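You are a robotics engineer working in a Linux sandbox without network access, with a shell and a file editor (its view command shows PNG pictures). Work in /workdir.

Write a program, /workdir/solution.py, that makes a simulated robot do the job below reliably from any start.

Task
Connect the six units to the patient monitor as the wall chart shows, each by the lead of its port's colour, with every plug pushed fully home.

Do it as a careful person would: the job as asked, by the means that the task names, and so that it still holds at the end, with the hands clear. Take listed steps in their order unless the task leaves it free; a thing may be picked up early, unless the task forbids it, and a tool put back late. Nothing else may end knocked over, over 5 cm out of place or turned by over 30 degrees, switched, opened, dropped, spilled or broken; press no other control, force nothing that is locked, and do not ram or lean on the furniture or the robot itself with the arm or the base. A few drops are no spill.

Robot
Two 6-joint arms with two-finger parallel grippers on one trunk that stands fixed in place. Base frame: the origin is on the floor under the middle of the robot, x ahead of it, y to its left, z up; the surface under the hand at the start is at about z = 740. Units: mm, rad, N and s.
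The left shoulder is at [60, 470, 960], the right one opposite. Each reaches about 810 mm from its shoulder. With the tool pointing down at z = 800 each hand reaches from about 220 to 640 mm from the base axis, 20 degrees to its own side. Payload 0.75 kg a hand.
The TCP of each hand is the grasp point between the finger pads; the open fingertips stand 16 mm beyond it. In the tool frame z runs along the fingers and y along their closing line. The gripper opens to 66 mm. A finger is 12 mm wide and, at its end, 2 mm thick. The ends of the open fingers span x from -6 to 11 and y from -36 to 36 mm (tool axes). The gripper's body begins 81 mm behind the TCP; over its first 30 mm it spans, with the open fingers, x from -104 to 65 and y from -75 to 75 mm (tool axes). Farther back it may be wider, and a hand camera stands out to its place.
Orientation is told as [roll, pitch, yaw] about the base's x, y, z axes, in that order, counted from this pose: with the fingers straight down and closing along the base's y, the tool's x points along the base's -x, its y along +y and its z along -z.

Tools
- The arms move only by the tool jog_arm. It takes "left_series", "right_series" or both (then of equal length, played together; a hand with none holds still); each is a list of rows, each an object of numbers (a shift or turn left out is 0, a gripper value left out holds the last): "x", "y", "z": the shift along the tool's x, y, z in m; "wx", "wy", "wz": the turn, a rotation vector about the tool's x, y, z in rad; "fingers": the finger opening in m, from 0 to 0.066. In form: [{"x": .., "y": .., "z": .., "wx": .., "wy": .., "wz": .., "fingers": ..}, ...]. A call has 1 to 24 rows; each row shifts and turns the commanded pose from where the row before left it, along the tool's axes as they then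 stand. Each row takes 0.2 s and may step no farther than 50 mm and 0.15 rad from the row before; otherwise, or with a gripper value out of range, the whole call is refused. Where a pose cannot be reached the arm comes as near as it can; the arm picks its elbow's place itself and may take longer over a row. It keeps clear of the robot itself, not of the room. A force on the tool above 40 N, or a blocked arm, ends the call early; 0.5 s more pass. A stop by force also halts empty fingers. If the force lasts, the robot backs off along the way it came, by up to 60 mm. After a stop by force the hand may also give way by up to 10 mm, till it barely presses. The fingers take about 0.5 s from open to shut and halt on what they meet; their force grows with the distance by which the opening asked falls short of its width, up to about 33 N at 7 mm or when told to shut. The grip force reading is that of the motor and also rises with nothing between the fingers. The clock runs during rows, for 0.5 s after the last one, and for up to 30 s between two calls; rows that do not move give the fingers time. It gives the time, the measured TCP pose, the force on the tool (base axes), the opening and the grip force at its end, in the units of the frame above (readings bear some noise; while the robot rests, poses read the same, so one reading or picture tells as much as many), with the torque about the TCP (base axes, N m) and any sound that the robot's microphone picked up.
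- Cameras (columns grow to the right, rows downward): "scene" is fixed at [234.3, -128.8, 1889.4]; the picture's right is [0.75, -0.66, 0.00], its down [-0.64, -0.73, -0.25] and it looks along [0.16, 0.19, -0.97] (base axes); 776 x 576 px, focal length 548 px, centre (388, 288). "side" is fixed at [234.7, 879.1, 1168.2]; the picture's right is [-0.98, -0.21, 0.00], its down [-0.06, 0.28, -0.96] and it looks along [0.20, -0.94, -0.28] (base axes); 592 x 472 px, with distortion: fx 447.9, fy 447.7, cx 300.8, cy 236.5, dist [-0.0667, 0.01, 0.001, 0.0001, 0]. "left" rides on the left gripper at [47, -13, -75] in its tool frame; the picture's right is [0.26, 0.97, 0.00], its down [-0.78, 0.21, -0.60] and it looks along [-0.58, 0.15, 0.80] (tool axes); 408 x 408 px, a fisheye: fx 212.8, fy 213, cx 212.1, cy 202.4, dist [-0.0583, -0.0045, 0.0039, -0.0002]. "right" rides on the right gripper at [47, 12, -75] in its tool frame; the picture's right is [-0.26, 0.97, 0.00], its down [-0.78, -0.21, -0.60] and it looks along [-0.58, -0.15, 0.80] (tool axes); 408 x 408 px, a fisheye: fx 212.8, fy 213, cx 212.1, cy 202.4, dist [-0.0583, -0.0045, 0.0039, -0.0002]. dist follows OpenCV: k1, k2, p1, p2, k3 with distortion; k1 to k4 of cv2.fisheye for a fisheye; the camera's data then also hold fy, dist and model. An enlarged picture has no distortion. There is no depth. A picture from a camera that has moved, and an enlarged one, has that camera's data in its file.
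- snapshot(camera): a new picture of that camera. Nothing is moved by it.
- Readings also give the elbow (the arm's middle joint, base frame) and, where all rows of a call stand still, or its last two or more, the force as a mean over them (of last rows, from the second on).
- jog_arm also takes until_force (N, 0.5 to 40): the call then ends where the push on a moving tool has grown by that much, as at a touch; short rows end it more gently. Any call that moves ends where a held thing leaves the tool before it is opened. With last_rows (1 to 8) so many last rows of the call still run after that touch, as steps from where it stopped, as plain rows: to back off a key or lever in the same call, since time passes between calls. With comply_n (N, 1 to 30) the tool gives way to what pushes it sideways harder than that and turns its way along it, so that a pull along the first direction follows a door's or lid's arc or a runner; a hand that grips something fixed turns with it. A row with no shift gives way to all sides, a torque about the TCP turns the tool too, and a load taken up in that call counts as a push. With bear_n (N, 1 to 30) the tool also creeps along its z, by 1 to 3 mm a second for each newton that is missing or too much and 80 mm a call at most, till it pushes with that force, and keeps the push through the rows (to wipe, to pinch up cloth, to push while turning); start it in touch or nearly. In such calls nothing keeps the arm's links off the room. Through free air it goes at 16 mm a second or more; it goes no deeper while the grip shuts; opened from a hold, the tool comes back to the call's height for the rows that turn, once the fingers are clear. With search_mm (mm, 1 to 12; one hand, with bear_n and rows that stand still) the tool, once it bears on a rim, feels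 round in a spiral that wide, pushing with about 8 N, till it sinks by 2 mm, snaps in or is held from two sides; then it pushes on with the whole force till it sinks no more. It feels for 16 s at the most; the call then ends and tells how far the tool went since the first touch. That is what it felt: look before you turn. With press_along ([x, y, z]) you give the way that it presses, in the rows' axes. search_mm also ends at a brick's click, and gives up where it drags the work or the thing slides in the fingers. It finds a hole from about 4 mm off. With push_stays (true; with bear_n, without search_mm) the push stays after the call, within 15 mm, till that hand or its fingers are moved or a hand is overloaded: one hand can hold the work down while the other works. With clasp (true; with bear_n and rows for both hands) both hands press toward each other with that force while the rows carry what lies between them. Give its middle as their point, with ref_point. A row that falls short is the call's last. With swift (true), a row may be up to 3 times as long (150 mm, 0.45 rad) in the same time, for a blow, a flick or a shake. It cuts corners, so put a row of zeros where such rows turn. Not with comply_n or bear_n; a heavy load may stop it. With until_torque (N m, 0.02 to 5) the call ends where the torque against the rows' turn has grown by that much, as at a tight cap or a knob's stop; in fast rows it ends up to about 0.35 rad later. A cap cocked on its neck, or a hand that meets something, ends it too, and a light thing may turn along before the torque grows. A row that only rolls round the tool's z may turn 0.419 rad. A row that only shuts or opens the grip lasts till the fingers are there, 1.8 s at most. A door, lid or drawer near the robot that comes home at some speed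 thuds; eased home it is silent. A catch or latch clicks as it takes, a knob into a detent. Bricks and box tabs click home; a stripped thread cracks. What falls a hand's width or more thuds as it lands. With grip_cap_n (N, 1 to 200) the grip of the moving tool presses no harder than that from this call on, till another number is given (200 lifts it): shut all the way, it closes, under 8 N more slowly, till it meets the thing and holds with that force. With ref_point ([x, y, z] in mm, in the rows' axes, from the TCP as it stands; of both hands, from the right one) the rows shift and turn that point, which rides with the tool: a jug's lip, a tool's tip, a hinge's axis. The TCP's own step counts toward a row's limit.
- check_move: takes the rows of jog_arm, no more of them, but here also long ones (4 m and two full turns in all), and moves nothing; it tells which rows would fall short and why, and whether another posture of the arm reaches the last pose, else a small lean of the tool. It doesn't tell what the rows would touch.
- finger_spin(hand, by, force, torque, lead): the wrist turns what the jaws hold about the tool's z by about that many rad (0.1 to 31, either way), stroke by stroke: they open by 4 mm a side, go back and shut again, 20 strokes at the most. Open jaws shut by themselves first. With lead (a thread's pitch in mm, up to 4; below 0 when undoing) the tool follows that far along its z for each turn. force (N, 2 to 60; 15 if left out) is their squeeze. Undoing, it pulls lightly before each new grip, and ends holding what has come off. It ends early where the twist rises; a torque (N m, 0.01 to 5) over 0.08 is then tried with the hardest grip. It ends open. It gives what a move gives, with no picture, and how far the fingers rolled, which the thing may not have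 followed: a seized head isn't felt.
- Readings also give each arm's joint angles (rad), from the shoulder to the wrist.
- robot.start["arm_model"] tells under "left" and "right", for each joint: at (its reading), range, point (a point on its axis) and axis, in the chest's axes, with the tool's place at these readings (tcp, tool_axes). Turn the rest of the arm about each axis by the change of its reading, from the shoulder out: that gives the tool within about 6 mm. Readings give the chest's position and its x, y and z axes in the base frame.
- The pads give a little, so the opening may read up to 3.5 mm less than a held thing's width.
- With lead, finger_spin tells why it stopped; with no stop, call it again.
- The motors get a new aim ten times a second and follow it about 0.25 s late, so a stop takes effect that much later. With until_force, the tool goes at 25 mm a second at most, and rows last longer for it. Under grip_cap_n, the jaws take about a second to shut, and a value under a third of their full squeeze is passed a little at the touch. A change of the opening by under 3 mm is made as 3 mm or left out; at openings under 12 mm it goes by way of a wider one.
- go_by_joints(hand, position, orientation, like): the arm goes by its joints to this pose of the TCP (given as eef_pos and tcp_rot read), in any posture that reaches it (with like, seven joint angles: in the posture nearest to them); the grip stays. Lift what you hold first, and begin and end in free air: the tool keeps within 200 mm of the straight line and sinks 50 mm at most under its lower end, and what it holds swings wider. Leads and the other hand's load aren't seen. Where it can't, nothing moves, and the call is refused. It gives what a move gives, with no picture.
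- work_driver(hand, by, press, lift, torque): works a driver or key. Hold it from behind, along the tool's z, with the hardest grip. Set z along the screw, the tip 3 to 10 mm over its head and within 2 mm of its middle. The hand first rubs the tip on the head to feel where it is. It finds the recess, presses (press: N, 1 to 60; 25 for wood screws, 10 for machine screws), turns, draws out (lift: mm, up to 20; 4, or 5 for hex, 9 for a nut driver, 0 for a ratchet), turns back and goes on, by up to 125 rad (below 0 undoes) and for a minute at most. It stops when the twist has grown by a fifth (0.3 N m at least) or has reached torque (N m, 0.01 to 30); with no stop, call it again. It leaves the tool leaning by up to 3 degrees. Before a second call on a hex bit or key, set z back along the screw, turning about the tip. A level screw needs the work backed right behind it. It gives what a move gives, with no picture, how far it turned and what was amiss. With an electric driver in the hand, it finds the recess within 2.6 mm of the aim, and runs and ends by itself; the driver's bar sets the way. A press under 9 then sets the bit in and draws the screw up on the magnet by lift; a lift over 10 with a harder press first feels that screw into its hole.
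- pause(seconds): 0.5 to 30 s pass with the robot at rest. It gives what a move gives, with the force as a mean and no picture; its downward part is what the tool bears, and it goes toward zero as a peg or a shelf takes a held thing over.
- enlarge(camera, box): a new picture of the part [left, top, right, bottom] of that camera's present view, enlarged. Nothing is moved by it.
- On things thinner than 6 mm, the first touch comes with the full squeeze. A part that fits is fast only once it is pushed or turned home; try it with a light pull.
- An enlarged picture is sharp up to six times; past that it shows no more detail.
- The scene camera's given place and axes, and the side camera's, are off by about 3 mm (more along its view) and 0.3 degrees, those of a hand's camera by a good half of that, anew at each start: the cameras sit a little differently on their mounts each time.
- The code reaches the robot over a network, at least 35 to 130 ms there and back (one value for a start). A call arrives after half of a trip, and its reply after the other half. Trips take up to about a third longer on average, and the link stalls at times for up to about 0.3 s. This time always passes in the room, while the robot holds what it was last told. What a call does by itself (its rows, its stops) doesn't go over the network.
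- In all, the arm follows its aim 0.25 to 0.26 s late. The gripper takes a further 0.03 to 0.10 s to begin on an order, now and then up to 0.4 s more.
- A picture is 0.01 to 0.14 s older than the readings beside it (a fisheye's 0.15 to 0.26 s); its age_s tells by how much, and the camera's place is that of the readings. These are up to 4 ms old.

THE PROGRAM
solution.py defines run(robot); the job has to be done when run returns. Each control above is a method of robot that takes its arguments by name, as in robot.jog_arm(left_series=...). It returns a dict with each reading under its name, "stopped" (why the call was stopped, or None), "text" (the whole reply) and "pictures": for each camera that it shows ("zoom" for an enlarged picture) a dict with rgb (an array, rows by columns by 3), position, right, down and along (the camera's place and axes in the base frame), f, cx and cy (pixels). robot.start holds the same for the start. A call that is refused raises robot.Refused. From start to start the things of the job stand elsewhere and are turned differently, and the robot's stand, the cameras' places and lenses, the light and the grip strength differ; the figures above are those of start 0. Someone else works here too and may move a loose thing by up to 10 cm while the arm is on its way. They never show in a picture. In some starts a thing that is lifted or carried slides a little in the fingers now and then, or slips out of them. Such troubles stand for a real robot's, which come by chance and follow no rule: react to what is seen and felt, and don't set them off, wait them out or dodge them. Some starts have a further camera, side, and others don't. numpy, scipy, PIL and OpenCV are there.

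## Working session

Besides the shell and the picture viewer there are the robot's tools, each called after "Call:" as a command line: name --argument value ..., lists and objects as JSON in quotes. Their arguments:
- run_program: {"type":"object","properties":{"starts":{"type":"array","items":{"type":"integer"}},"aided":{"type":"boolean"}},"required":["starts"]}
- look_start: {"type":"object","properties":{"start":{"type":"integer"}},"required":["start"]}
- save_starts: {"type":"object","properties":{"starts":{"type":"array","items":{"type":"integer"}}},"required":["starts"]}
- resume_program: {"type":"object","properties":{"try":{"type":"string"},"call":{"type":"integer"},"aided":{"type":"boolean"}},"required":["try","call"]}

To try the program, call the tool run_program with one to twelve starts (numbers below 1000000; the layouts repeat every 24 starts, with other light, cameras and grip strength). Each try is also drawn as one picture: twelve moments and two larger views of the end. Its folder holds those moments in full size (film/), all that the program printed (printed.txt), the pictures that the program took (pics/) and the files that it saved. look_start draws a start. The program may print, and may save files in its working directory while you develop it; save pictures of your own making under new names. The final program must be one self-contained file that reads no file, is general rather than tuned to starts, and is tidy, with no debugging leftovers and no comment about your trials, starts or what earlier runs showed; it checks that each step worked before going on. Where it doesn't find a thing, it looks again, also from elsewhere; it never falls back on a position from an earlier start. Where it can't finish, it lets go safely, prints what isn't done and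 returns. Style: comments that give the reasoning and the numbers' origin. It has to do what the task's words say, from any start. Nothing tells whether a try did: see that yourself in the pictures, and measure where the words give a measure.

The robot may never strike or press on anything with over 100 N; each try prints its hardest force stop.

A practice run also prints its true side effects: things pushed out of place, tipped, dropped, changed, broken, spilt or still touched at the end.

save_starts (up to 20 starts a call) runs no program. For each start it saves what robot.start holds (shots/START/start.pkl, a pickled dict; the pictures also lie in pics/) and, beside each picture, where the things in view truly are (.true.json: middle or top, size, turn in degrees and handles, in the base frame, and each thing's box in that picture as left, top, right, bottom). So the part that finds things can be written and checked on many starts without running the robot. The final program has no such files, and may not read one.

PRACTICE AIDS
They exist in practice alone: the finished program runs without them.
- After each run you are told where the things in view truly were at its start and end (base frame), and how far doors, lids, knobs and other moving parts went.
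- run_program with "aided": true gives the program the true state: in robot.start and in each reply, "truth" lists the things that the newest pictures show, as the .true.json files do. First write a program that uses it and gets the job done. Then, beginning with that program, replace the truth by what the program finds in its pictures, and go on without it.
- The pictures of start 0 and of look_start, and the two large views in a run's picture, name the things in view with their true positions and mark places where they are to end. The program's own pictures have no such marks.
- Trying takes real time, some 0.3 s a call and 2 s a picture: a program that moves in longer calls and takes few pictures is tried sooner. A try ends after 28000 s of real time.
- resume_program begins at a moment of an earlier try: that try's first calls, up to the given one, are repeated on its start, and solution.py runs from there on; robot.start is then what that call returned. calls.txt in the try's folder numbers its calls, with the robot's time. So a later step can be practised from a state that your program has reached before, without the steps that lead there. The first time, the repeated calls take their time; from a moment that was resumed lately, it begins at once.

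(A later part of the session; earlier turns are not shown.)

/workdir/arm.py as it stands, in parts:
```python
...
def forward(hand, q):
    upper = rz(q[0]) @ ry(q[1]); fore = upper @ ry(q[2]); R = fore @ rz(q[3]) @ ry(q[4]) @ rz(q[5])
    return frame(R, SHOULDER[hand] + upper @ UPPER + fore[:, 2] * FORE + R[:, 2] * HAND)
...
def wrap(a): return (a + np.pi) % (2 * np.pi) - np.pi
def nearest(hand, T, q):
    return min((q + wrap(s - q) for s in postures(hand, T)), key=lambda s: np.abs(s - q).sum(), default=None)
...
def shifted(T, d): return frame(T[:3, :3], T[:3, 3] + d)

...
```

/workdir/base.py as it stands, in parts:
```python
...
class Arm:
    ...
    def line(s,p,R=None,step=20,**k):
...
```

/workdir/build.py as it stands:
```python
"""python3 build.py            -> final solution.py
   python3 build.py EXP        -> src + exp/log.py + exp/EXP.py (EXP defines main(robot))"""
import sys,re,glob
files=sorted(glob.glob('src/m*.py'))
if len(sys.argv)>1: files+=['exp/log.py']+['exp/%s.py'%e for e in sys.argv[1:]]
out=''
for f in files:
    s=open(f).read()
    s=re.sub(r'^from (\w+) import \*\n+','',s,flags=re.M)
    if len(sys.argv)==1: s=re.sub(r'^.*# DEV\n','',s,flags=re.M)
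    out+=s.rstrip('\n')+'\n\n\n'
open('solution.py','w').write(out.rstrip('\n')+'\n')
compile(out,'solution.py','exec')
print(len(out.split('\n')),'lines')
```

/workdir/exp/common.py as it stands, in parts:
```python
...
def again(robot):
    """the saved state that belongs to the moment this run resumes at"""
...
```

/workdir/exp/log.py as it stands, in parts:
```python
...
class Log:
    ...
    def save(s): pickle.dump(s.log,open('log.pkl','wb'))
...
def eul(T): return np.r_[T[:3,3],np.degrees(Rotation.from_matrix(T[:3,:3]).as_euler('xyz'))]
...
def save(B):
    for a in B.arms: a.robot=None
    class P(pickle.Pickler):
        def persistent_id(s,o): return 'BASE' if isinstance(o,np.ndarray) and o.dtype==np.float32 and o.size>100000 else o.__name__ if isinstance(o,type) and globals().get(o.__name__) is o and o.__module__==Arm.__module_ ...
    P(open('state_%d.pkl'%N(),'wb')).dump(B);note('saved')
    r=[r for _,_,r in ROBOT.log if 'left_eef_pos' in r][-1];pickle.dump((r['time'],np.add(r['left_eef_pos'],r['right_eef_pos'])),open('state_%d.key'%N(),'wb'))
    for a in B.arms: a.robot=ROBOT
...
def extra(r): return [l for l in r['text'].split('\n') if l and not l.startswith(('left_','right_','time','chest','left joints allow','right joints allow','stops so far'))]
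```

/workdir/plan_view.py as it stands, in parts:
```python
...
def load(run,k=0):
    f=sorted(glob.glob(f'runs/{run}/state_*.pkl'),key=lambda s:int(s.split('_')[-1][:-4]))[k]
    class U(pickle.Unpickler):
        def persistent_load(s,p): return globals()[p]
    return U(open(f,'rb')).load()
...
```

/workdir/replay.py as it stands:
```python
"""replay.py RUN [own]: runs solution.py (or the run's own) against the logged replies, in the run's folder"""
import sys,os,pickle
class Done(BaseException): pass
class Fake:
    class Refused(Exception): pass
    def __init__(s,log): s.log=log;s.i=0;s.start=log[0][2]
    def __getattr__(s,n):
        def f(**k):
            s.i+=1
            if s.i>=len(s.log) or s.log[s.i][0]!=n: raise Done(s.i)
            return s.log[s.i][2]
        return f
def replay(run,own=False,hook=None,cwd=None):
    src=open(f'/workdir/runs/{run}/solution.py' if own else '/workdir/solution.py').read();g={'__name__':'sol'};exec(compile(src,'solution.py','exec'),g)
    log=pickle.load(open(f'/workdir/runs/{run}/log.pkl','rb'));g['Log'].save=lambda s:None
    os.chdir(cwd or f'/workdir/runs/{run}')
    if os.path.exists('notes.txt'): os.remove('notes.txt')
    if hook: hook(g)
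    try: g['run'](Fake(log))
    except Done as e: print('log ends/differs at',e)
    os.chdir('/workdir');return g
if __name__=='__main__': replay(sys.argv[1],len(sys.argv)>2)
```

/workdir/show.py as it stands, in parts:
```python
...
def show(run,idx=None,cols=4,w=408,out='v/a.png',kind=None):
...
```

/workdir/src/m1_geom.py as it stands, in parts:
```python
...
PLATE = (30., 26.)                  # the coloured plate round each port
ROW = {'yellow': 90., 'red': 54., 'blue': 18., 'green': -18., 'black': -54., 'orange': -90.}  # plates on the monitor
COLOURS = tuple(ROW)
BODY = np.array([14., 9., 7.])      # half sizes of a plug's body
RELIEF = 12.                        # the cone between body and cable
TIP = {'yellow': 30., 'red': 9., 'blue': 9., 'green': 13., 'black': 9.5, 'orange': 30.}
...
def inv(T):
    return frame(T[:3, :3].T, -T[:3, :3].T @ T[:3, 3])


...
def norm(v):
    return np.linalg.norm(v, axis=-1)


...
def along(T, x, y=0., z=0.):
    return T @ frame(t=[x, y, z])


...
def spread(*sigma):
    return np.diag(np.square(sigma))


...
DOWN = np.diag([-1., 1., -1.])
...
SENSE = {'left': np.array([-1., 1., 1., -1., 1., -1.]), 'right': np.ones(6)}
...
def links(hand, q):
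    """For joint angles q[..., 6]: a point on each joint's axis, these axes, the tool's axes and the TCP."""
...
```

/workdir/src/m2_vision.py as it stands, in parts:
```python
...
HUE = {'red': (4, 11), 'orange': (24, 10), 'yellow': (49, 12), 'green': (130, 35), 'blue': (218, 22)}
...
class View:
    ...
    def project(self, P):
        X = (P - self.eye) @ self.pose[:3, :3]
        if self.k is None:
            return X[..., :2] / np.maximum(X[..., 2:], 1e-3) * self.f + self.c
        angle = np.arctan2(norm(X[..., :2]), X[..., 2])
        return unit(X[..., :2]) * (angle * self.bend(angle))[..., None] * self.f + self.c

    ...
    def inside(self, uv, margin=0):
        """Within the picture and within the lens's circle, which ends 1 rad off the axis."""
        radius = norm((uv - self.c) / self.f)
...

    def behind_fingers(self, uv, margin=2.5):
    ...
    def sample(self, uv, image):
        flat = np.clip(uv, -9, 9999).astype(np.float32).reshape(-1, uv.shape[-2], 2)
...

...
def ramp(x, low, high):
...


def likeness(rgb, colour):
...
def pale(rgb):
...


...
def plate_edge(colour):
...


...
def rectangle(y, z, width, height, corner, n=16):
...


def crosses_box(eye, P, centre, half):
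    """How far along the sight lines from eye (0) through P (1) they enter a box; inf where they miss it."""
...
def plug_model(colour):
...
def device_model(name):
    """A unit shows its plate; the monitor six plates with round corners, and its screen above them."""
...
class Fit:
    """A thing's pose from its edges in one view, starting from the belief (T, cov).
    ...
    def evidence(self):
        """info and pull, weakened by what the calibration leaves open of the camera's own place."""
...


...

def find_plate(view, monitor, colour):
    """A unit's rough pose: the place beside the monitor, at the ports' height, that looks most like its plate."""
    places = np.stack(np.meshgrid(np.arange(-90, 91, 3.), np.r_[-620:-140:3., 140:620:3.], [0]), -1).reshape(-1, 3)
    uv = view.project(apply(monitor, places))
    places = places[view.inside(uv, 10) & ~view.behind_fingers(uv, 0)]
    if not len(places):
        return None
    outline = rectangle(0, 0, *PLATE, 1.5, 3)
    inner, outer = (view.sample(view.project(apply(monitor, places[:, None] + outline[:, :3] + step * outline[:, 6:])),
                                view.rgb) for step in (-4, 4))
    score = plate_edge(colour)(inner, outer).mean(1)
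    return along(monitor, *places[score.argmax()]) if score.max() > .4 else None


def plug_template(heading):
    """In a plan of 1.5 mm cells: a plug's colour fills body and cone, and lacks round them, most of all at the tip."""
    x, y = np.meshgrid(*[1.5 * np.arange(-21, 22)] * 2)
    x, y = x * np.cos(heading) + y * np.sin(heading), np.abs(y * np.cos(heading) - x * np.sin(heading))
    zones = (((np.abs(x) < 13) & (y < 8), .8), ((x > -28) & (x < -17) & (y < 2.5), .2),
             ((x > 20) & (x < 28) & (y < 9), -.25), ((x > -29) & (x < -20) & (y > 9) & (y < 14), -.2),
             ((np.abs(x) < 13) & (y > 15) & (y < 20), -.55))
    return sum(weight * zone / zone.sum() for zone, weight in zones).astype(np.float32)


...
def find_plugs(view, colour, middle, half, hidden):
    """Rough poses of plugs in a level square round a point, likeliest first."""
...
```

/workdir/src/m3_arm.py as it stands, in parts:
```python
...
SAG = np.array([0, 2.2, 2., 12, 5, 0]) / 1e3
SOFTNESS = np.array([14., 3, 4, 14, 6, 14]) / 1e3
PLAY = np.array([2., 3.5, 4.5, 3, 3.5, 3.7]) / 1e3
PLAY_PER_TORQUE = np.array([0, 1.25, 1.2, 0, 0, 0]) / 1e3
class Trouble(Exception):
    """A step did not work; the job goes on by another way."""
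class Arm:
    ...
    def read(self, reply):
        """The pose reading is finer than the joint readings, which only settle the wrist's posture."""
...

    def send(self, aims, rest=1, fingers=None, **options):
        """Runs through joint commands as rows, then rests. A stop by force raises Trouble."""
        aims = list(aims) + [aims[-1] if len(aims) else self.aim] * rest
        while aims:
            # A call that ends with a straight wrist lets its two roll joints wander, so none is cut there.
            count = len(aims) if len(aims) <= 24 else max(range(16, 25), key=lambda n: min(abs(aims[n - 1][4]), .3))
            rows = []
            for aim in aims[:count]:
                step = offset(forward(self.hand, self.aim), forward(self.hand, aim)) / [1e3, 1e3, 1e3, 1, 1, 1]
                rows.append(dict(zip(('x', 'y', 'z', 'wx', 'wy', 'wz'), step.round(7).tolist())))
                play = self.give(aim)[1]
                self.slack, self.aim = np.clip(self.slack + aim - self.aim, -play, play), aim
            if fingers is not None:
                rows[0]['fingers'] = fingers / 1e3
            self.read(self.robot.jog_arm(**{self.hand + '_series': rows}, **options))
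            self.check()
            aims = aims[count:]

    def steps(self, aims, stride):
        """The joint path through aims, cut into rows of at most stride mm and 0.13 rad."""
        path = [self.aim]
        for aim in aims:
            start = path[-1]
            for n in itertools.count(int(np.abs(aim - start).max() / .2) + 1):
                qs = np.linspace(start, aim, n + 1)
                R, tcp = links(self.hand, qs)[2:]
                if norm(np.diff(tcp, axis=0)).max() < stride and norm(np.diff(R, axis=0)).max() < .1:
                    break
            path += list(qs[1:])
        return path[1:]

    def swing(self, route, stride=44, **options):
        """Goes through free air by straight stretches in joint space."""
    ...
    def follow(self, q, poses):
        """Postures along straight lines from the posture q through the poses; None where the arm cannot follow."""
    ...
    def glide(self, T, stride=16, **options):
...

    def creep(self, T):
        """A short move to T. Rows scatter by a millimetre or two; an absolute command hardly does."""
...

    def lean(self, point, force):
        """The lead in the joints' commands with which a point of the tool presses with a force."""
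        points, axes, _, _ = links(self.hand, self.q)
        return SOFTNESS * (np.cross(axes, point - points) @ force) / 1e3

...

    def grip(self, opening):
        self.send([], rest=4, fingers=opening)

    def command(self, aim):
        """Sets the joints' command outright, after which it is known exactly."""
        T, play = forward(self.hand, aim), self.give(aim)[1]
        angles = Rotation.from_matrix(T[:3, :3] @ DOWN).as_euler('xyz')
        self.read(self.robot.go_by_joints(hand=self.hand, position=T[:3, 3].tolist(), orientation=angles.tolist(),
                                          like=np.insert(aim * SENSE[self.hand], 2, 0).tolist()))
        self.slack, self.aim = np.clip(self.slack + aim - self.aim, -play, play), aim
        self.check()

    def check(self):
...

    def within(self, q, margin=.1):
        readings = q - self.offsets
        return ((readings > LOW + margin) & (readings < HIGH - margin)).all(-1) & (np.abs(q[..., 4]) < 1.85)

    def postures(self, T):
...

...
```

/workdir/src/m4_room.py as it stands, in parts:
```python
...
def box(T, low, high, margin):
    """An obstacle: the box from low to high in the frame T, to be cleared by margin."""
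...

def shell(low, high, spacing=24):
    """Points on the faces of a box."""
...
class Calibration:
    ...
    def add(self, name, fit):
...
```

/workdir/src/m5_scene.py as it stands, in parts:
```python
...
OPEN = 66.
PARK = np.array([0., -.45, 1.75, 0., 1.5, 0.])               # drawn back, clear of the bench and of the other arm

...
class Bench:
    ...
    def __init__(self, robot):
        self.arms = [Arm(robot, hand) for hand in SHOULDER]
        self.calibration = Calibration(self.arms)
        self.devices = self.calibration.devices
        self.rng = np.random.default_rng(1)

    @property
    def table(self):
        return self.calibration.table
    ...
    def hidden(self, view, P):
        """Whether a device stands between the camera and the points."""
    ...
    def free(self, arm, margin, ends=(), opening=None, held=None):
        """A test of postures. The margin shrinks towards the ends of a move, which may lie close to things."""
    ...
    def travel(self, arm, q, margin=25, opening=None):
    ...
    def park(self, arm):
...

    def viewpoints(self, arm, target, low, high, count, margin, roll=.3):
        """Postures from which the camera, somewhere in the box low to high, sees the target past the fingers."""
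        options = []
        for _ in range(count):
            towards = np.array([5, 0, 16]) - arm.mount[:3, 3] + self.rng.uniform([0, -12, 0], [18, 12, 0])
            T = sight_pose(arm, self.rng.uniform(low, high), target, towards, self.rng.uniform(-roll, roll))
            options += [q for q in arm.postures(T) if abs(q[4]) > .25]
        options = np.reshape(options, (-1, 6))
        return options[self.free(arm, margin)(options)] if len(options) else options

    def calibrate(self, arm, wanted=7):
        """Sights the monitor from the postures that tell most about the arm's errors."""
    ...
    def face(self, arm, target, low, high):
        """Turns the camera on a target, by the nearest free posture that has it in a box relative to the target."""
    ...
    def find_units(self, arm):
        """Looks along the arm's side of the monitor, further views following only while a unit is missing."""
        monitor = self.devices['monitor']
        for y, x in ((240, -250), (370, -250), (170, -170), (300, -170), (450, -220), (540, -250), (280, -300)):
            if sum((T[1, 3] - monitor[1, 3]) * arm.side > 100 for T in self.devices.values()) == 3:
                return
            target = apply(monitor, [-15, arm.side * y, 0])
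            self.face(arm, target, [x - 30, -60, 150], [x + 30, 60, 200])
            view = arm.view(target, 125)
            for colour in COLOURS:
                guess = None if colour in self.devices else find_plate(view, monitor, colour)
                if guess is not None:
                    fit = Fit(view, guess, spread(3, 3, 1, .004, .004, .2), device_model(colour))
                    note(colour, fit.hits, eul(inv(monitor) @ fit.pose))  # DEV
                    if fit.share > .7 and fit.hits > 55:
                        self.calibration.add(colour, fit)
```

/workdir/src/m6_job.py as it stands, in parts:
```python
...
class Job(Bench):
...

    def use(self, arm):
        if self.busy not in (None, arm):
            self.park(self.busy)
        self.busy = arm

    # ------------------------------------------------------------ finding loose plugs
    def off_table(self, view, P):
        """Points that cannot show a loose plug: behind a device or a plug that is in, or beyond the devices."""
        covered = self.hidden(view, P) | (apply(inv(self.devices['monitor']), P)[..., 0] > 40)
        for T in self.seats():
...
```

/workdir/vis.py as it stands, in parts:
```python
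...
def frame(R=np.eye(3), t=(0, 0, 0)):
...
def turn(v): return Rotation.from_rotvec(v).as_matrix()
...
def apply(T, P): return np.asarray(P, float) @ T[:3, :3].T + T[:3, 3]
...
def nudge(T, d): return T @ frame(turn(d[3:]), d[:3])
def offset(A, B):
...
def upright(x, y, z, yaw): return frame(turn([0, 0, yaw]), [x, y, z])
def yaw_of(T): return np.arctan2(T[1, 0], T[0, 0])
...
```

View /workdir/v/a.png

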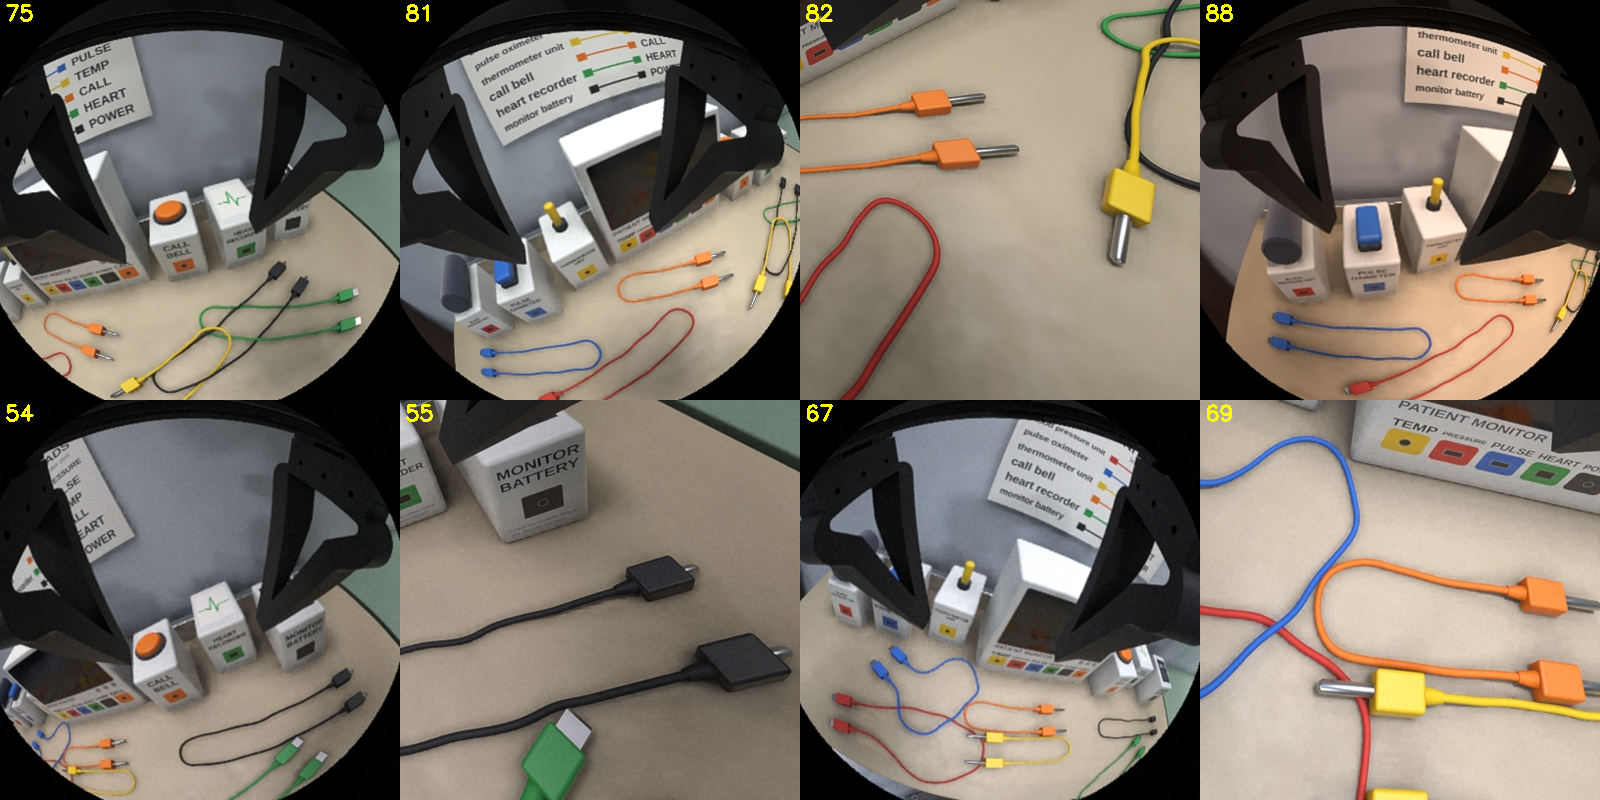

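```bash
cd /workdir
python3 - <<'EOF'
import re
s=open('src/m3_arm.py').read()
a=s.index('    def lean(self');b=s.index('    def grip(self')
s=s[:a]+s[b:]
s=s.replace("""SOFTNESS = np.array([14., 3, 4, 14, 6, 14]) / 1e3
""","")
s=s.replace("""            self.read(self.robot.jog_arm(**{self.hand + '_series': rows}, **options))
            self.check()
""","""            self.move(self.robot.jog_arm, **{self.hand + '_series': rows})
""")
s=s.replace("def send(self, aims, rest=1, fingers=None, **options):","def send(self, aims, rest=1, fingers=None):")
a=s.index('        self.read(self.robot.go_by_joints');b=s.index('    def within(self')
s=s[:a]+'''        self.slack, self.aim = np.clip(self.slack + aim - self.aim, -play, play), aim
        self.move(self.robot.go_by_joints, hand=self.hand, position=T[:3, 3].tolist(), orientation=angles.tolist(),
                  like=np.insert(aim * SENSE[self.hand], 2, 0).tolist())

    def relax(self):
        """Takes the command back to where the arm is, so that it stops pushing and will not spring forward."""
        self.command(self.readings + self.give(self.q)[0])
        self.slack = np.zeros(6)

    def move(self, control, **arguments):
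        try:
            self.read(control(**arguments))
        except self.robot.Refused as refusal:
            raise Trouble(f'a move of the {self.hand} arm was refused: {refusal}') from None
        short = any('out of reach' in key for key in self.reply)
        if self.reply['stopped'] or short or np.abs(self.aim - self.readings).max() > .6:
            raise Trouble(f'the {self.hand} arm was stopped: {self.reply["stopped"] or "out of reach"}')

'''+s[b:]
s+='''

class Push:
    """A straight push: takes a frame of the tool (its nose) along the x axis of the frame line."""
    SOFTNESS = np.array([14., 3, 4, 14, 6, 14]) / 1e3  # rad that each joint gives to a N m
    WAIST_LEAD = .095                                  # at 0.12 rad the robot takes the arm for blocked

    def __init__(self, arm, nose, line):
        self.arm, self.nose, self.line = arm, nose, line
        self.lead = arm.aim - arm.q

    @property
    def tip(self):
        return (inv(self.line) @ self.arm.pose @ self.nose)[:3, 3]

    def pose(self, depth):
        return along(self.line, depth) @ inv(self.nose)

    def posture(self, depth):
        q = nearest(self.arm.hand, self.pose(depth), self.arm.q)
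        if q is None:
            raise Trouble(f'the {self.arm.hand} arm cannot reach so far')
        return q

    def line_up(self, gaps):
        """In even steps forward the joints' friction stays the same, and the lead that it takes can be learnt."""
        self.arm.glide(self.pose(-gaps[0]))
        self.arm.creep(self.pose(-gaps[1]))
        self.lead = self.arm.aim - self.arm.q
        for gap in gaps[2:]:
            self.arm.command(self.posture(-gap) + self.lead)
            self.lead += .5 * (self.arm.aim - self.arm.q - self.lead)
            note('   gap', gap, self.tip.round(1))  # DEV

    def step(self, length, force, slant=0.):
        """Goes on by length, pressing with force (and slant times as much to the left); gives the way made.

        The waist is twenty times softer than the arm is along its reach, so a command straight ahead would press
        away from the shoulder. Each joint is therefore led by what it gives under the force. What the waist may
        not take of it is made up along the reach.
        """
        depth, point = self.tip[0], (self.arm.pose @ self.nose)[:3, 3]
        points, axes, _, _ = links(self.arm.hand, self.arm.q)
        give = self.SOFTNESS[:, None] * np.cross(axes, point - points) * force / 1e3
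        outward = (point - points[0]) * [1, 1, 0]
        straight, reaching = give @ self.line[:3, :3] @ [1, slant, 0], give @ outward / (outward @ self.line[:3, 0])
        share = self.WAIST_LEAD / max(abs(straight[0]), self.WAIST_LEAD)
        self.arm.command(self.posture(depth + length) + self.lead + share * straight + (1 - share) * reaching)
        note('   push', length, force, eul(inv(self.line) @ self.arm.pose @ self.nose).round(1), (self.arm.force @ self.line[:3, :3]).round(), '%.2f' % share, self.arm.opening, *extra(self.arm.reply))  # DEV
        return self.tip[0] - depth
'''
open('src/m3_arm.py','w').write(s)

s=open('src/m2_vision.py').read()
a=s.index('def find_plate');b=s.index('def plug_template')
s=s[:a]+'''def find_plate(view, T, colour, xs, ys):
    """A unit's rough pose: the place on a level grid in the frame T that looks most like its plate; or None."""
    places = np.stack(np.meshgrid(xs, ys, [0]), -1).reshape(-1, 3)
    uv = view.project(apply(T, places))
    places = places[view.inside(uv, 10) & ~view.behind_fingers(uv, 0)]
    if not len(places):
        return None
    outline = rectangle(0, 0, *PLATE, 1.5, 3)
    inner, outer = (view.sample(view.project(apply(T, places[:, None] + outline[:, :3] + step * outline[:, 6:])),
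                                view.rgb) for step in (-4, 4))
    score = plate_edge(colour)(inner, outer).mean(1)
    return along(T, *places[score > score.max() - .02].mean(0)) if score.max() > .4 else None


'''+s[b:]
s=s.replace("places[score > score.max() - .02].mean(0)","places[score.argmax()]")
open('src/m2_vision.py','w').write(s)

s=open('src/m5_scene.py').read()
s=s.replace("""        self.rng = np.random.default_rng(1)
""","""        self.rng = np.random.default_rng(1)
        self.busy = None  # the arm that is out over the bench
        self.backed = set()  # the units that have been slid against the rail
""")
s=s.replace("""    def viewpoints(self""","""    def use(self, arm):
        if self.busy not in (None, arm):
            self.park(self.busy)
        self.busy = arm

    def arm_at(self, T):
        return self.arms[int(apply(inv(self.devices['monitor']), T[:3, 3])[1] < 0)]

    def viewpoints(self""")
s=s.replace("""                guess = None if colour in self.devices else find_plate(view, monitor, colour)
""","""                guess = None if colour in self.devices else find_plate(view, monitor, colour, *UNIT_PLACES)
""")
s=s.replace("""PARK = np""","""UNIT_PLACES = np.r_[-120:100:3.], np.r_[-620:-140:3., 140:620:3.]  # where units are looked for, beside the monitor
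UNIT_DEPTH, UNIT_HALF_WIDTH = 110., 34.
PARK = np""")
s+='''
    def rail_yaw(self):
        """The direction square to the rail. Units that touch it tell it exactly; before that, most devices face it."""
        yaw = np.median([yaw_of(T) for T in self.devices.values()])
        rears = [apply(self.devices[name], [[UNIT_DEPTH, side * UNIT_HALF_WIDTH, 0] for side in (-1, 1)])
                 for name in sorted(self.backed)]
        corners = [rear[(rear @ [np.cos(yaw), np.sin(yaw), 0]).argmax()] for rear in rears]
        slopes = [(a - b)[0] / (b - a)[1] for a, b in itertools.combinations(corners, 2) if abs(a - b)[1] > 300]
        return np.arctan(np.median(slopes)) if slopes else yaw

    def back_up(self, colour):
        """Slides a unit straight back until the rail holds it: it gives way to 2 N, and a plug takes up to 25."""
        unit_pose = self.devices[colour]
        arm, opening = self.arm_at(unit_pose), 30
        self.use(arm)
        options = []
        for tilt in np.radians([45, 35]):
            nose = frame((turn([0, -tilt, 0]) @ DOWN).T, [0, 0, 15.5])  # between the fingertips' front corners
            options += [(norm(q - arm.q) + 25 * max(0, .4 - abs(q[4])) - 3 * tilt, nose, q)
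                        for q in arm.postures(along(unit_pose, -30) @ inv(nose))
                        if self.free(arm, 3, opening=opening)(q[None])[0]]
        if not options:
            raise Trouble(f'the {colour} unit cannot be reached')
        _, nose, q = min(options, key=lambda option: option[0])
        self.travel(arm, q, opening=opening)
        push = Push(arm, nose, unit_pose)
        push.line_up((16, 9, 2))
        while push.tip[0] < 130 and (push.step(6, 3) > 2.5 or push.step(2.5, 7) > 1.2):
            pass
        self.devices[colour] = along(unit_pose, max(0, push.tip[0] - 1))
        self.backed.add(colour)
        note('backed', colour, push.tip)  # DEV
        arm.relax()
        arm.glide(push.pose(push.tip[0] - 40))
'''
open('src/m5_scene.py','w').write(s)
EOF
cat > src/m6_ways.py <<'EOF'
from m5_scene import *

# ---------------------------------------------------------------- finding plugs, and ways to move them
PICK_OPENING = 36.     # 9 mm to spare on each side of a plug, and still clear of its twin 46 mm away
RELEASE_OPENING = 28.  # clear of the neighbours on the monitor, 36 mm away
STANDOFF = 55.         # from this high over a plug the camera sees it clear of the fingers
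GAP = 25.              # between tip and device while the port is sighted


def grip_pose(tilt, flipped=False, roll=0, clear=1.):
    """The tool in a plug's frame: leaning back by tilt and aside by roll (degrees), the middle of the pads on the
    middle of the body, and the lowest corner of the fingertips clear mm above the plug's underside."""
    R = Rotation.from_euler('yzx', [-tilt, 180 * flipped, roll], degrees=True).as_matrix() @ DOWN
    corners = np.array(list(itertools.product((0, 10), (-15, 15), [15.5]))) @ R.T
    height = clear - BODY[2] - corners[:, 2].min()
    return frame(R, [-.8 - (R @ [5, 0, 8])[0], -height * np.tan(np.radians(roll)), height])


# The hand stands 104 mm out towards the tall monitor, so it must lean back by 43 degrees there; from 48 degrees
# on its camera would touch the table. The units are low and allow a steeper hand.
MONITOR_GRIPS = [grip_pose(45)]
UNIT_GRIPS = [grip_pose(tilt) for tilt in (45, 35, 25)]


def shifting_grips(clear):
    """Any grip will do for laying a plug elsewhere. Those that lean aside reach plugs close to the robot's stand."""
    leans = [(tilt, 0) for tilt in (20, 0, 45, -25)] + [(tilt, roll) for roll in (15, -15, 30, -30) for tilt in (0, 30)]
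    return [grip_pose(tilt, flipped, roll, clear) for tilt, roll in leans for flipped in (False, True)]


def plug_points(colour):
    return np.array([[BODY[0] + TIP[colour], 0, 0], [BODY[0], 9, -7], [BODY[0], -9, -7], [-BODY[0] - RELIEF, 0, -3]])


def level(T):
    return upright(T[:3, 3], yaw_of(T))


def raised(T, height):
    return shifted(T, [0, 0, height])


class Leads(Bench):
    """What is known of the plugs, and the ways in which they can be moved."""

    def __init__(self, robot):
        super().__init__(robot)
        self.home = set()   # (colour, device) of the plugs that are in
        self.last = {}      # where each lead's loose plugs were last seen
        self.survey = None  # the latest whole picture of the table

    def port(self, colour, name):
        return along(self.devices[name], 0, ROW[colour] if name == 'monitor' else 0)

    def seats(self, colour=None):
        """Poses of the plugs that are in."""
        return [along(self.port(*key), -BODY[0]) for key in sorted(self.home) if colour in (None, key[0])]

    def obstacles(self, margin):
        return super().obstacles(margin) + [box(T, [-30, -9, -7], BODY, min(margin, 12)) for T in self.seats()]

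    def floor(self):
        """A frame at the height of a lying plug's middle, under the monitor's ports and square to the table."""
        return upright([*self.devices['monitor'][:2, 3], self.table + BODY[2]], self.rail_yaw())

    def off_table(self, view, P):
        """Points that cannot show a loose plug: behind a device or a plug that is in, or beyond the devices."""
        covered = self.hidden(view, P) | (apply(inv(self.floor()), P)[..., 0] > 80)
        for T in self.seats():
            covered |= crosses_box(apply(inv(T), view.eye), apply(inv(T), P), [0, 0, 0], BODY + 2) < 1
        return covered

    def plugs_in(self, view, colour, middle, half):
        fits = [Fit(view, guess, spread(2.5, 2.5, 1.5, .03, .03, .1), plug_model(colour), self.off_table)
                for guess in find_plugs(view, colour, middle, half, self.off_table)]
        note('  fits', colour, [(fit.hits, '%.2f' % fit.share, eul(fit.pose).round().astype(int).tolist()) for fit in fits])  # DEV
        return [fit for fit in fits if fit.share > .7 and fit.hits > 50]

    def locate(self, colour):
        """The lead's loose plugs: spotted in a whole picture of the table, then fitted in enlargements."""
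        floor, wanted, plugs = self.floor(), 2 - len(self.seats(colour)), []
        expected = apply(inv(floor), self.last.get(colour, self.devices[colour][:3, 3]))[1]
        if colour not in self.last and abs(expected) < 230:
            expected *= .3  # the short leads of the nearest units lie before the monitor
        for y in [expected] + sorted((-420, -250, -80, 80, 250, 420), key=lambda y: abs(y - expected)):
            target, middle = apply(floor, [-60, y, 0]), apply(floor, [-150, y, 0])
            arm = self.busy if self.busy and abs(target[1]) < 100 else self.arms[int(target[1] < 0)]
            self.use(arm)
            self.face(arm, target, [-170, -40, 290], [-110, 40, 350])
            self.survey = arm.view()
            for guess in find_plugs(self.survey, colour, middle, 290, self.off_table):
                if all(norm(guess[:3, 3] - plug[:3, 3]) > 25 for plug in plugs) and len(plugs) < wanted:
                    for fit in self.plugs_in(arm.view(guess[:3, 3], 75), colour, guess[:3, 3], 105):
                        if all(norm(fit.pose[:3, 3] - plug[:3, 3]) > 12 for plug in plugs):
                            plugs.append(fit.pose)
            if plugs:
                self.last[colour] = np.mean([plug[:3, 3] for plug in plugs], 0)
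                return plugs
        raise Trouble(f'no loose {colour} plug was found')

    def grasps(self, plug, grips):
        """(arm, grip, posture over the plug) wherever the open hand can go down on the plug."""
        for grip, arm in itertools.product(grips, self.arms):
            for q in arm.postures(level(plug) @ grip):
                if abs(q[4]) > .15 and self.free(arm, 0, opening=PICK_OPENING)(q[None])[0]:
                    path = arm.follow(q, [raised(level(plug) @ grip, STANDOFF)])
                    if path and self.free(arm, 0, opening=PICK_OPENING)(np.array(path)).all():
                        yield arm, grip, path[-1]

    def carry_path(self, arm, colour, q, held, goal, onward):
        """Postures that take a held plug level and low to goal, from where it can go on to onward; or None.

        The straight way comes first, then ways that swing out over the open table or turn early or late. None of
        them takes the plug farther from its other end, if that is in, than the two ends of the way do.
        """
        ends = arm.postures(onward[-1] @ inv(held))
        if not ends or not self.free(arm, 0, opening=RELEASE_OPENING)(np.array(ends)).any():
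            return None
        start, back = forward(arm.hand, q) @ held, -self.floor()[:3, 0]
        angle, points = wrap(yaw_of(goal) - yaw_of(start)), apply(held, plug_points(colour))
        angles = [angle, angle - 2 * np.pi * np.sign(angle)][:1 + int(abs(angle) > 2.2)]
        for (away, up, share), angle in itertools.product(((0, 0, .5), (45, 10, .5), (45, 10, .9), (45, 10, .1),
                                                           (0, 70, .5), (100, 30, .5)), angles):
            via = upright((start + goal)[:3, 3] / 2 + away * back + [0, 0, up], yaw_of(start) + share * angle)
            if any(norm(via[:3, 3] - T[:3, 3]) > max(180, *norm(np.array([start, goal])[:, :3, 3] - T[:3, 3])) + 10
                   for T in self.seats(colour)) or max(share, 1 - share) * abs(angle) > 3:
                continue
            path = arm.follow(q, [via @ inv(held), goal @ inv(held)])
            rest = path and arm.follow(path[-1], [T @ inv(held) for T in onward])
            if (rest and min(abs(q[4]) for q in rest) > .2
                    and self.free(arm, 15, [q, path[-1]], 2 * BODY[1], points)(np.array(path)).all()
                    and self.free(arm, 0, opening=RELEASE_OPENING)(np.array(rest)).all()):
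                return path

    def approach(self, arm, held, colour, name):
        """The plug's pose for the look at a port, and its poses from there until it is in. For the look it is held
        so high that the camera sees the plate below it, and a little aside so that the cable passes the plate."""
        port, reach, eye = self.port(colour, name), BODY[0] + TIP[colour], apply(inv(held), arm.mount[:3, 3])
        rise = PLATE[1] / 2 + 3 + BODY[2] + (eye[2] + BODY[2]) * (BODY[0] + reach + GAP) / (-eye[0] - BODY[0])
        return (along(port, -reach - GAP, -6 * np.sign(eye[1]), rise),
                [along(port, -reach - GAP), along(port, -BODY[0])])

    def way_in(self, colour, plug, name):
        """The best (arm, grip, posture over the plug) that takes a plug to a port in one go; or None."""
        options = []
        for arm, grip, q in self.grasps(plug, MONITOR_GRIPS if name == 'monitor' else UNIT_GRIPS):
            path = self.carry_path(arm, colour, q, inv(grip), *self.approach(arm, inv(grip), colour, name))
            if path:
                # Short ways are best, and a well bent wrist at both ends, where the hand must be exact.
                cost = (np.abs(np.diff([q] + path, axis=0)).sum() + 15 * max(0, .45 - abs(q[4]))
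                        + 25 * max(0, .45 - abs(path[-1][4])) + 5 * abs(grip[2, 2]) + 2 * (q[4] < 0))
                options.append((cost, (arm, grip, q)))
        return min(options, key=lambda option: option[0], default=(0, None))[1]

    def clutter(self, colour, spots):
        """The part of the table round each spot that other leads cover, or that the last look did not show."""
        P = np.array([apply(T, shell([-25, -24, -3], [35, 24, -3], 3)) for T in spots])
        uv = self.survey.project(P)
        rgb = self.survey.sample(uv, self.survey.rgb)
        covered = np.max([likeness(rgb, other) for other in HUE if other != colour], 0)
        if colour != 'black':
            covered += ramp(rgb.max(-1) / np.median(rgb.max(-1)), .6, .42) * pale(rgb)
        return np.where(self.survey.inside(uv), covered, .05).mean(1)

    def spots(self, colour, plug, name):
        """Places on the open table from which the plug can go into the port; bare and near ones first."""
        floor = self.floor()
        spots = [floor @ upright([x, y, 0], yaw) for x in (-120, -155, -190) for y in range(-400, 401, 40)
                 for yaw in np.radians([-90, -45, 0, 45, 90])]
        for seat in self.seats(colour):  # the lead is known to span its two ports
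            span = max(170, norm(seat[:3, 3] - self.port(colour, name)[:3, 3]))
            spots = [T for T in spots if norm(T[:3, 3] - seat[:3, 3]) < span]
        costs = 1500 * self.clutter(colour, spots) + [
            abs(norm(T[:3, 3] - plug[:3, 3]) - 50) + .5 * norm(T[:3, 3] - self.port(colour, name)[:3, 3])
            + 50 * abs(wrap(yaw_of(T) - yaw_of(plug))) + 30 * abs(wrap(yaw_of(T) - yaw_of(floor))) for T in spots]
        for i in np.argsort(costs):
            # The stiff cable may shift and turn the plug as it is let go.
            if all(self.way_in(colour, spots[i] @ upright([0, 10 * side, 0], .2 * side), name) for side in (-1, 1)):
                yield raised(spots[i], 2)

    def way_round(self, colour, plug, name, clear):
        """A grasp and a spot to lay the plug on, for a plug that cannot go into its port from where it lies."""
        grasps = list(self.grasps(plug, shifting_grips(clear)))[:12]
        for spot in itertools.islice(self.spots(colour, plug, name), 25 if grasps else 0):
            for arm, grip, q in grasps:
                if self.carry_path(arm, colour, q, inv(grip), raised(spot, 40), [spot]):
                    return (arm, grip, q), spot
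        return None
EOF
git mv 2>/dev/null; mv src/m6_job.py old/m6_job_v1.py
cat > src/m7_job.py <<'EOF'
from m6_ways import *

# ---------------------------------------------------------------- the job
# On each side the monitor's outermost port comes first, so that no cable hangs across a port that is still empty.
ORDER = ('orange', 'black', 'green', 'yellow', 'red', 'blue')
AIMS = ((0, 0), (0, 0), (0, 1.5), (0, -1.5), (1.5, 0), (-1.5, 0))  # mm off the port's middle, try by try


def fuse(T, cov, fit):
    """The belief (T, cov) after a fit that started from it."""
    info, pull = fit.evidence()
    cov = np.linalg.inv(np.linalg.inv(cov) + info)
    return nudge(T, cov @ (pull + info @ offset(T, fit.pose))), cov


def between_pads(held, grip):
    """The pads centre a plug and square it up; only its pitch and its place along them are free."""
    P = grip @ held
    return inv(grip) @ frame(turn([0, np.arctan2(-P[2, 0], P[0, 0]), 0]), P[:3, 3] * [1, 0, 1])


class Job(Leads):
    def prepare(self):
        for arm in self.arms:
            arm.command(PARK)
        for arm in self.arms:
            self.use(arm)
            self.calibrate(arm)
        for arm in self.arms[::-1]:
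            self.use(arm)
            self.find_units(arm)

    def back_up_units(self):
        """Those that stand farthest out go first, as they are in the way of the others."""
        floor = self.floor()
        for colour in sorted(COLOURS, key=lambda colour: (self.arm_at(self.devices[colour]) is not self.busy,
                                                          (inv(floor) @ self.devices[colour])[0, 3])):
            self.back_up(colour)

    def pick(self, colour, plug, arm, grip, q):
        self.use(arm)
        self.travel(arm, q, opening=PICK_OPENING)
        fits = self.plugs_in(arm.view(plug[:3, 3], 40), colour, plug[:3, 3], 60)
        fits = [fit for fit in fits if (np.abs(offset(plug, fit.pose)) < [15, 15, 15, 1, 1, .3]).all()]
        if not fits:
            raise Trouble(f'the {colour} plug is no longer where it was')
        note('standoff', fits[0].hits, eul(inv(plug) @ fits[0].pose))  # DEV
        plug, cov = fuse(level(fits[0].pose), spread(3, 3, 1.5, .05, .05, .1), fits[0])
        arm.glide(raised(plug @ grip, 8), rest=2)
        cov += spread(.7, .7, .7, .01, .01, .01)
        fit = Fit(arm.view(plug[:3, 3], 26), plug, cov, plug_model(colour))
        note('near', fit.hits, '%.2f' % fit.share, eul(inv(plug) @ fit.pose), eul(fit.pose))  # DEV
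        plug = fit.pose
        for _ in range(2):
            arm.creep(plug @ grip)
            if norm(offset(arm.pose, plug @ grip)[:3]) < 1.2:
                break
        held = inv(arm.pose) @ plug
        note('grip at', eul(grip @ held))  # DEV
        arm.grip(0)
        note('shut', arm.opening, arm.reply[arm.hand + '_gripper_force'])  # DEV
        # The pads give by 1.3 mm. A hand that leans aside takes the body across its corners.
        if not 15.5 < arm.opening < 18.5 + 10 * abs(grip[2, 1]):
            raise Trouble(f'the fingers shut on {arm.opening:.0f} mm, not on the {colour} plug alone')
        arm.held = between_pads(held, grip)
        arm.glide(raised(arm.pose, STANDOFF))

    def inspect(self, arm, colour):
        """The cable's pull turns a plug between the pads, and it may slide there."""
        view = arm.view(apply(arm.pose, arm.held[:3, 3]), 26)
        fit = Fit(view, view.tool @ arm.held, spread(2, .6, 2, .015, .07, .01), plug_model(colour))
        note('in hand', fit.hits, '%.2f' % fit.share, eul(inv(arm.held) @ inv(view.tool) @ fit.pose))  # DEV
        if fit.hits >= 12 and fit.share > .6:
            arm.held = inv(view.tool) @ fit.pose

    def carry(self, arm, colour, goal, onward):
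        path = self.carry_path(arm, colour, arm.q, arm.held, goal, onward)
        if not path:
            raise Trouble(f'no free way for the {colour} plug')
        arm.swing(path, stride=30, rest=3)

    def let_go(self, arm):
        arm.relax()
        arm.grip(RELEASE_OPENING)
        arm.held = None
        arm.glide(raised(along(arm.pose, 0, 0, -25), 25), rest=2)

    def lay_down(self, arm, colour, spot):
        self.carry(arm, colour, raised(spot, 40), [spot])
        arm.glide(spot @ inv(arm.held), rest=2)
        self.let_go(arm)
        self.last[colour] = spot[:3, 3]

    def sight_port(self, arm, colour, name):
        def covered(view, P):
            T = inv(view.tool @ arm.held)
            return (self.off_table(view, P)
                    | (crosses_box(apply(T, view.eye), apply(T, P), [0, 0, 0], BODY + [TIP[colour], 1, 1]) < 1))
        view = arm.view(self.port(colour, name)[:3, 3], 60 if name == 'monitor' else 40)
        guess, doubt = self.devices[name], spread(1.5, 1.5, 1, .003, .003, .006)
        if name != 'monitor':
            found = find_plate(view, guess, colour, np.r_[-30:31:3.], np.r_[-30:31:1.5])
            guess, doubt = guess if found is None else found, spread(5, 3, 1, .003, .003, .08)
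        fit = Fit(view, guess, doubt, device_model(name), None if name != 'monitor' else covered)
        note('port', fit.hits, '%.2f' % fit.share, eul(inv(self.devices[name]) @ fit.pose))  # DEV
        if fit.hits < 40 or fit.share < .5:
            raise Trouble(f'the {colour} port of the {name} was not seen')
        self.devices[name] = fit.pose

    def insert(self, arm, colour, name, aim):
        """Whether the plug snapped home. If not, it has been drawn back."""
        port = self.port(colour, name)
        push = Push(arm, along(arm.held, BODY[0] + TIP[colour]), along(port, 0, *aim))
        push.line_up((GAP, 19, 14, 10, 6, 2))
        # A unit that stands askew bears on the rail by one corner; a push towards that corner does not turn it.
        skew = 0 if name == 'monitor' else wrap(yaw_of(port) - self.rail_yaw())
        slant = -UNIT_HALF_WIDTH / UNIT_DEPTH * np.sign(skew) * ramp(abs(skew), .02, .06)
        note('skew %.1f' % np.degrees(skew))  # DEV
        force, length = 2, 4
        while force < 31 and norm(arm.force) < 35 and push.tip[0] < 100:
            made = push.step(length, force, slant)
            if 'snap' in arm.reply['text']:
                push.step(1.5, force, slant)
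                note('HOME', colour, name, force, push.tip.round(1))  # DEV
                self.devices[name] = along(self.devices[name], max(0, push.tip[0] - TIP[colour] - 1.5))
                return True
            if made < 1.5 and force >= 8 and push.tip[0] < 2.5:
                break
            force, length = (force + 3, 1.5) if made < 1.5 else (force, 4 if force < 12 else 2)
        note('FAILED', colour, name, force, push.tip.round(1))  # DEV
        arm.view(apply(arm.pose, arm.held[:3, 3]), 40)  # DEV
        arm.relax()
        arm.glide(push.pose(-GAP))
        return False

    def plug_in(self, arm, colour, name):
        for aim in AIMS:
            self.carry(arm, colour, *self.approach(arm, arm.held, colour, name))
            self.inspect(arm, colour)
            self.sight_port(arm, colour, name)
            save(self)  # DEV
            if self.insert(arm, colour, name, aim):
                self.home.add((colour, name))
                self.let_go(arm)
                return
        raise Trouble(f'the {colour} plug did not go into the {name}')

    def connect(self, colour, name, cramped):
        """Takes a plug to its port; or, where it cannot go there as it lies, to a better place on the table."""
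        plugs = sorted(self.locate(colour), key=lambda T: (inv(self.floor()) @ T)[0, 3])
        for plug in [] if cramped else plugs:
            way = self.way_in(colour, plug, name)
            if way:
                note('WAY', colour, name, eul(plug).round(), way[0].hand, 'tilt %.0f' % np.degrees(np.arccos(-way[1][2, 2])), way[2])  # DEV
                self.pick(colour, plug, *way)
                return self.plug_in(way[0], colour, name)
        for plug in plugs:
            way = self.way_round(colour, plug, name, 6.5 if cramped else 1.5)
            if way:
                note('ROUND', colour, name, eul(plug).round(), way[0][0].hand, eul(way[0][1] @ frame(DOWN)).round(), eul(way[1]).round())  # DEV
                self.pick(colour, plug, *way[0])
                return self.lay_down(way[0][0], colour, way[1])
        raise Trouble(f'the {colour} plug lies out of reach')

    def recover(self, colour, name):
        """Frees the hand after trouble: a plug that is still held is laid on the open table."""
        arm = self.busy
        arm.relax()
        if arm.held is not None and arm.opening > 12:
            for spot in itertools.islice(self.spots(colour, arm.pose @ arm.held, name), 25):
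                if self.carry_path(arm, colour, arm.q, arm.held, raised(spot, 40), [spot]):
                    return self.lay_down(arm, colour, spot)
        self.let_go(arm)

    def work(self, order=ORDER):
        for colour in order:
            for name in (colour, 'monitor'):
                cramped = False
                for _ in range(6):
                    if (colour, name) in self.home:
                        break
                    save(self)  # DEV
                    try:
                        self.connect(colour, name, cramped)
                        cramped = False
                    except Trouble as trouble:
                        note('TROUBLE', trouble)  # DEV
                        cramped = 'fingers' in str(trouble)
                        self.recover(colour, name)
EOF
cat > exp/e10.py <<'EOF'
def main(robot):
    B=again(robot)
    for k,v in (('backed',set()),('survey',None)): B.__dict__.setdefault(k,v)
    if not B.backed:
        B.back_up_units();F=B.floor();print('rail',[eul(inv(F)@B.devices[c])[[0,5]].round(1).tolist() for c in ('red','blue','yellow','monitor','orange','green','black')])
    try: B.work()
    finally: print('home',len(B.home),'missing',[(c,n) for c in ORDER for n in (c,'monitor') if (c,n) not in B.home])
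    B.park(B.busy)
EOF
sed -i "s/return 'BASE' if isinstance(o,np.ndarray) and o.dtype==np.float32 and o.size>100000/return 'BASE' if isinstance(o,np.ndarray) and o.dtype==np.float32 and o.size>100000 and o is not getattr(getattr(B,'survey',0),'rgb',0)/" exp/log.py
python3 build.py common e10
cat > t13.py <<'EOF'
from plan_view import *
import time
note=lambda *a:0
for s in range(1,13):
    B=load('027_start%d'%s,1);B.backed=set();out=[]
    B.clutter=lambda c,sp:np.zeros(len(sp))
    for c in ORDER:
        for p in sorted(B.found[c],key=lambda T:T[0,3]):
            r=''
            for n in (c,'monitor'):
                t=time.time()
                if B.way_in(c,p,n): r+='d'
                else:
                    w=B.way_round(c,p,n,1.5);r+=('R' if w else 'X')+'%.0f'%(time.time()-t)
            out.append(c[:3]+':'+r)
    print(s,*out,flush=True)
EOF
OMP_NUM_THREADS=1 timeout 550 python3 t13.py
```

```text
1521 lines
1 ora:R0d ora:R0d bla:dR0 bla:R0R0 gre:dd yel:X0X0 yel:X0X0 red:dd red:dd blu:dd blu:R0R0
2 ora:R0R0 ora:R0R0 bla:dd bla:R0R0 gre:dd yel:R0R0 blu:dR0 blu:R0X4
3 ora:R0R0 ora:R0R0 bla:dd bla:R0R0 yel:dR0 red:X4d red:X4R0 blu:dR0 blu:R0R0
4 ora:R0R0 bla:R0R0 bla:dR0 gre:X0X0 yel:dd red:dd red:dd blu:dR0 blu:R0R0
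5 ora:R0d ora:R0d bla:dd bla:dd gre:dR0 gre:R0R0 yel:R0R0 red:dd red:dd blu:R0R0 blu:R0R0
6 ora:R0d bla:dR0 bla:dR0 gre:X4R0 gre:X4R0 yel:R0R0 red:dd red:dd blu:dd blu:dd
7 ora:R0R0 ora:R0R0 bla:R0R0 gre:dd yel:R0R0 red:dd red:dd blu:X0X0 blu:dd
8 ora:R0R0 ora:R0R0 bla:dR0 bla:R0R0 gre:dR0 yel:R0R0 yel:X0X0 red:dd red:dd blu:X0X0 blu:dR0
9 ora:R0R0 ora:X0X0 bla:dd bla:dd gre:dd gre:R0R0 yel:X0X0 red:dR0 blu:R0R0 blu:dR0
10 ora:R0R0 ora:R0R0 bla:dd bla:R0R0 gre:R0R0 yel:X0X0 red:dR0 blu:dR0 blu:dR0
11 ora:dX1 bla:dd bla:dd gre:dd gre:R0R0 yel:R0d blu:dR0 blu:R0R0
12 ora:R0R0 bla:dd bla:R0R0 gre:dd yel:R0R0 yel:R0R0 red:dd blu:X0X0 blu:X0X0
```

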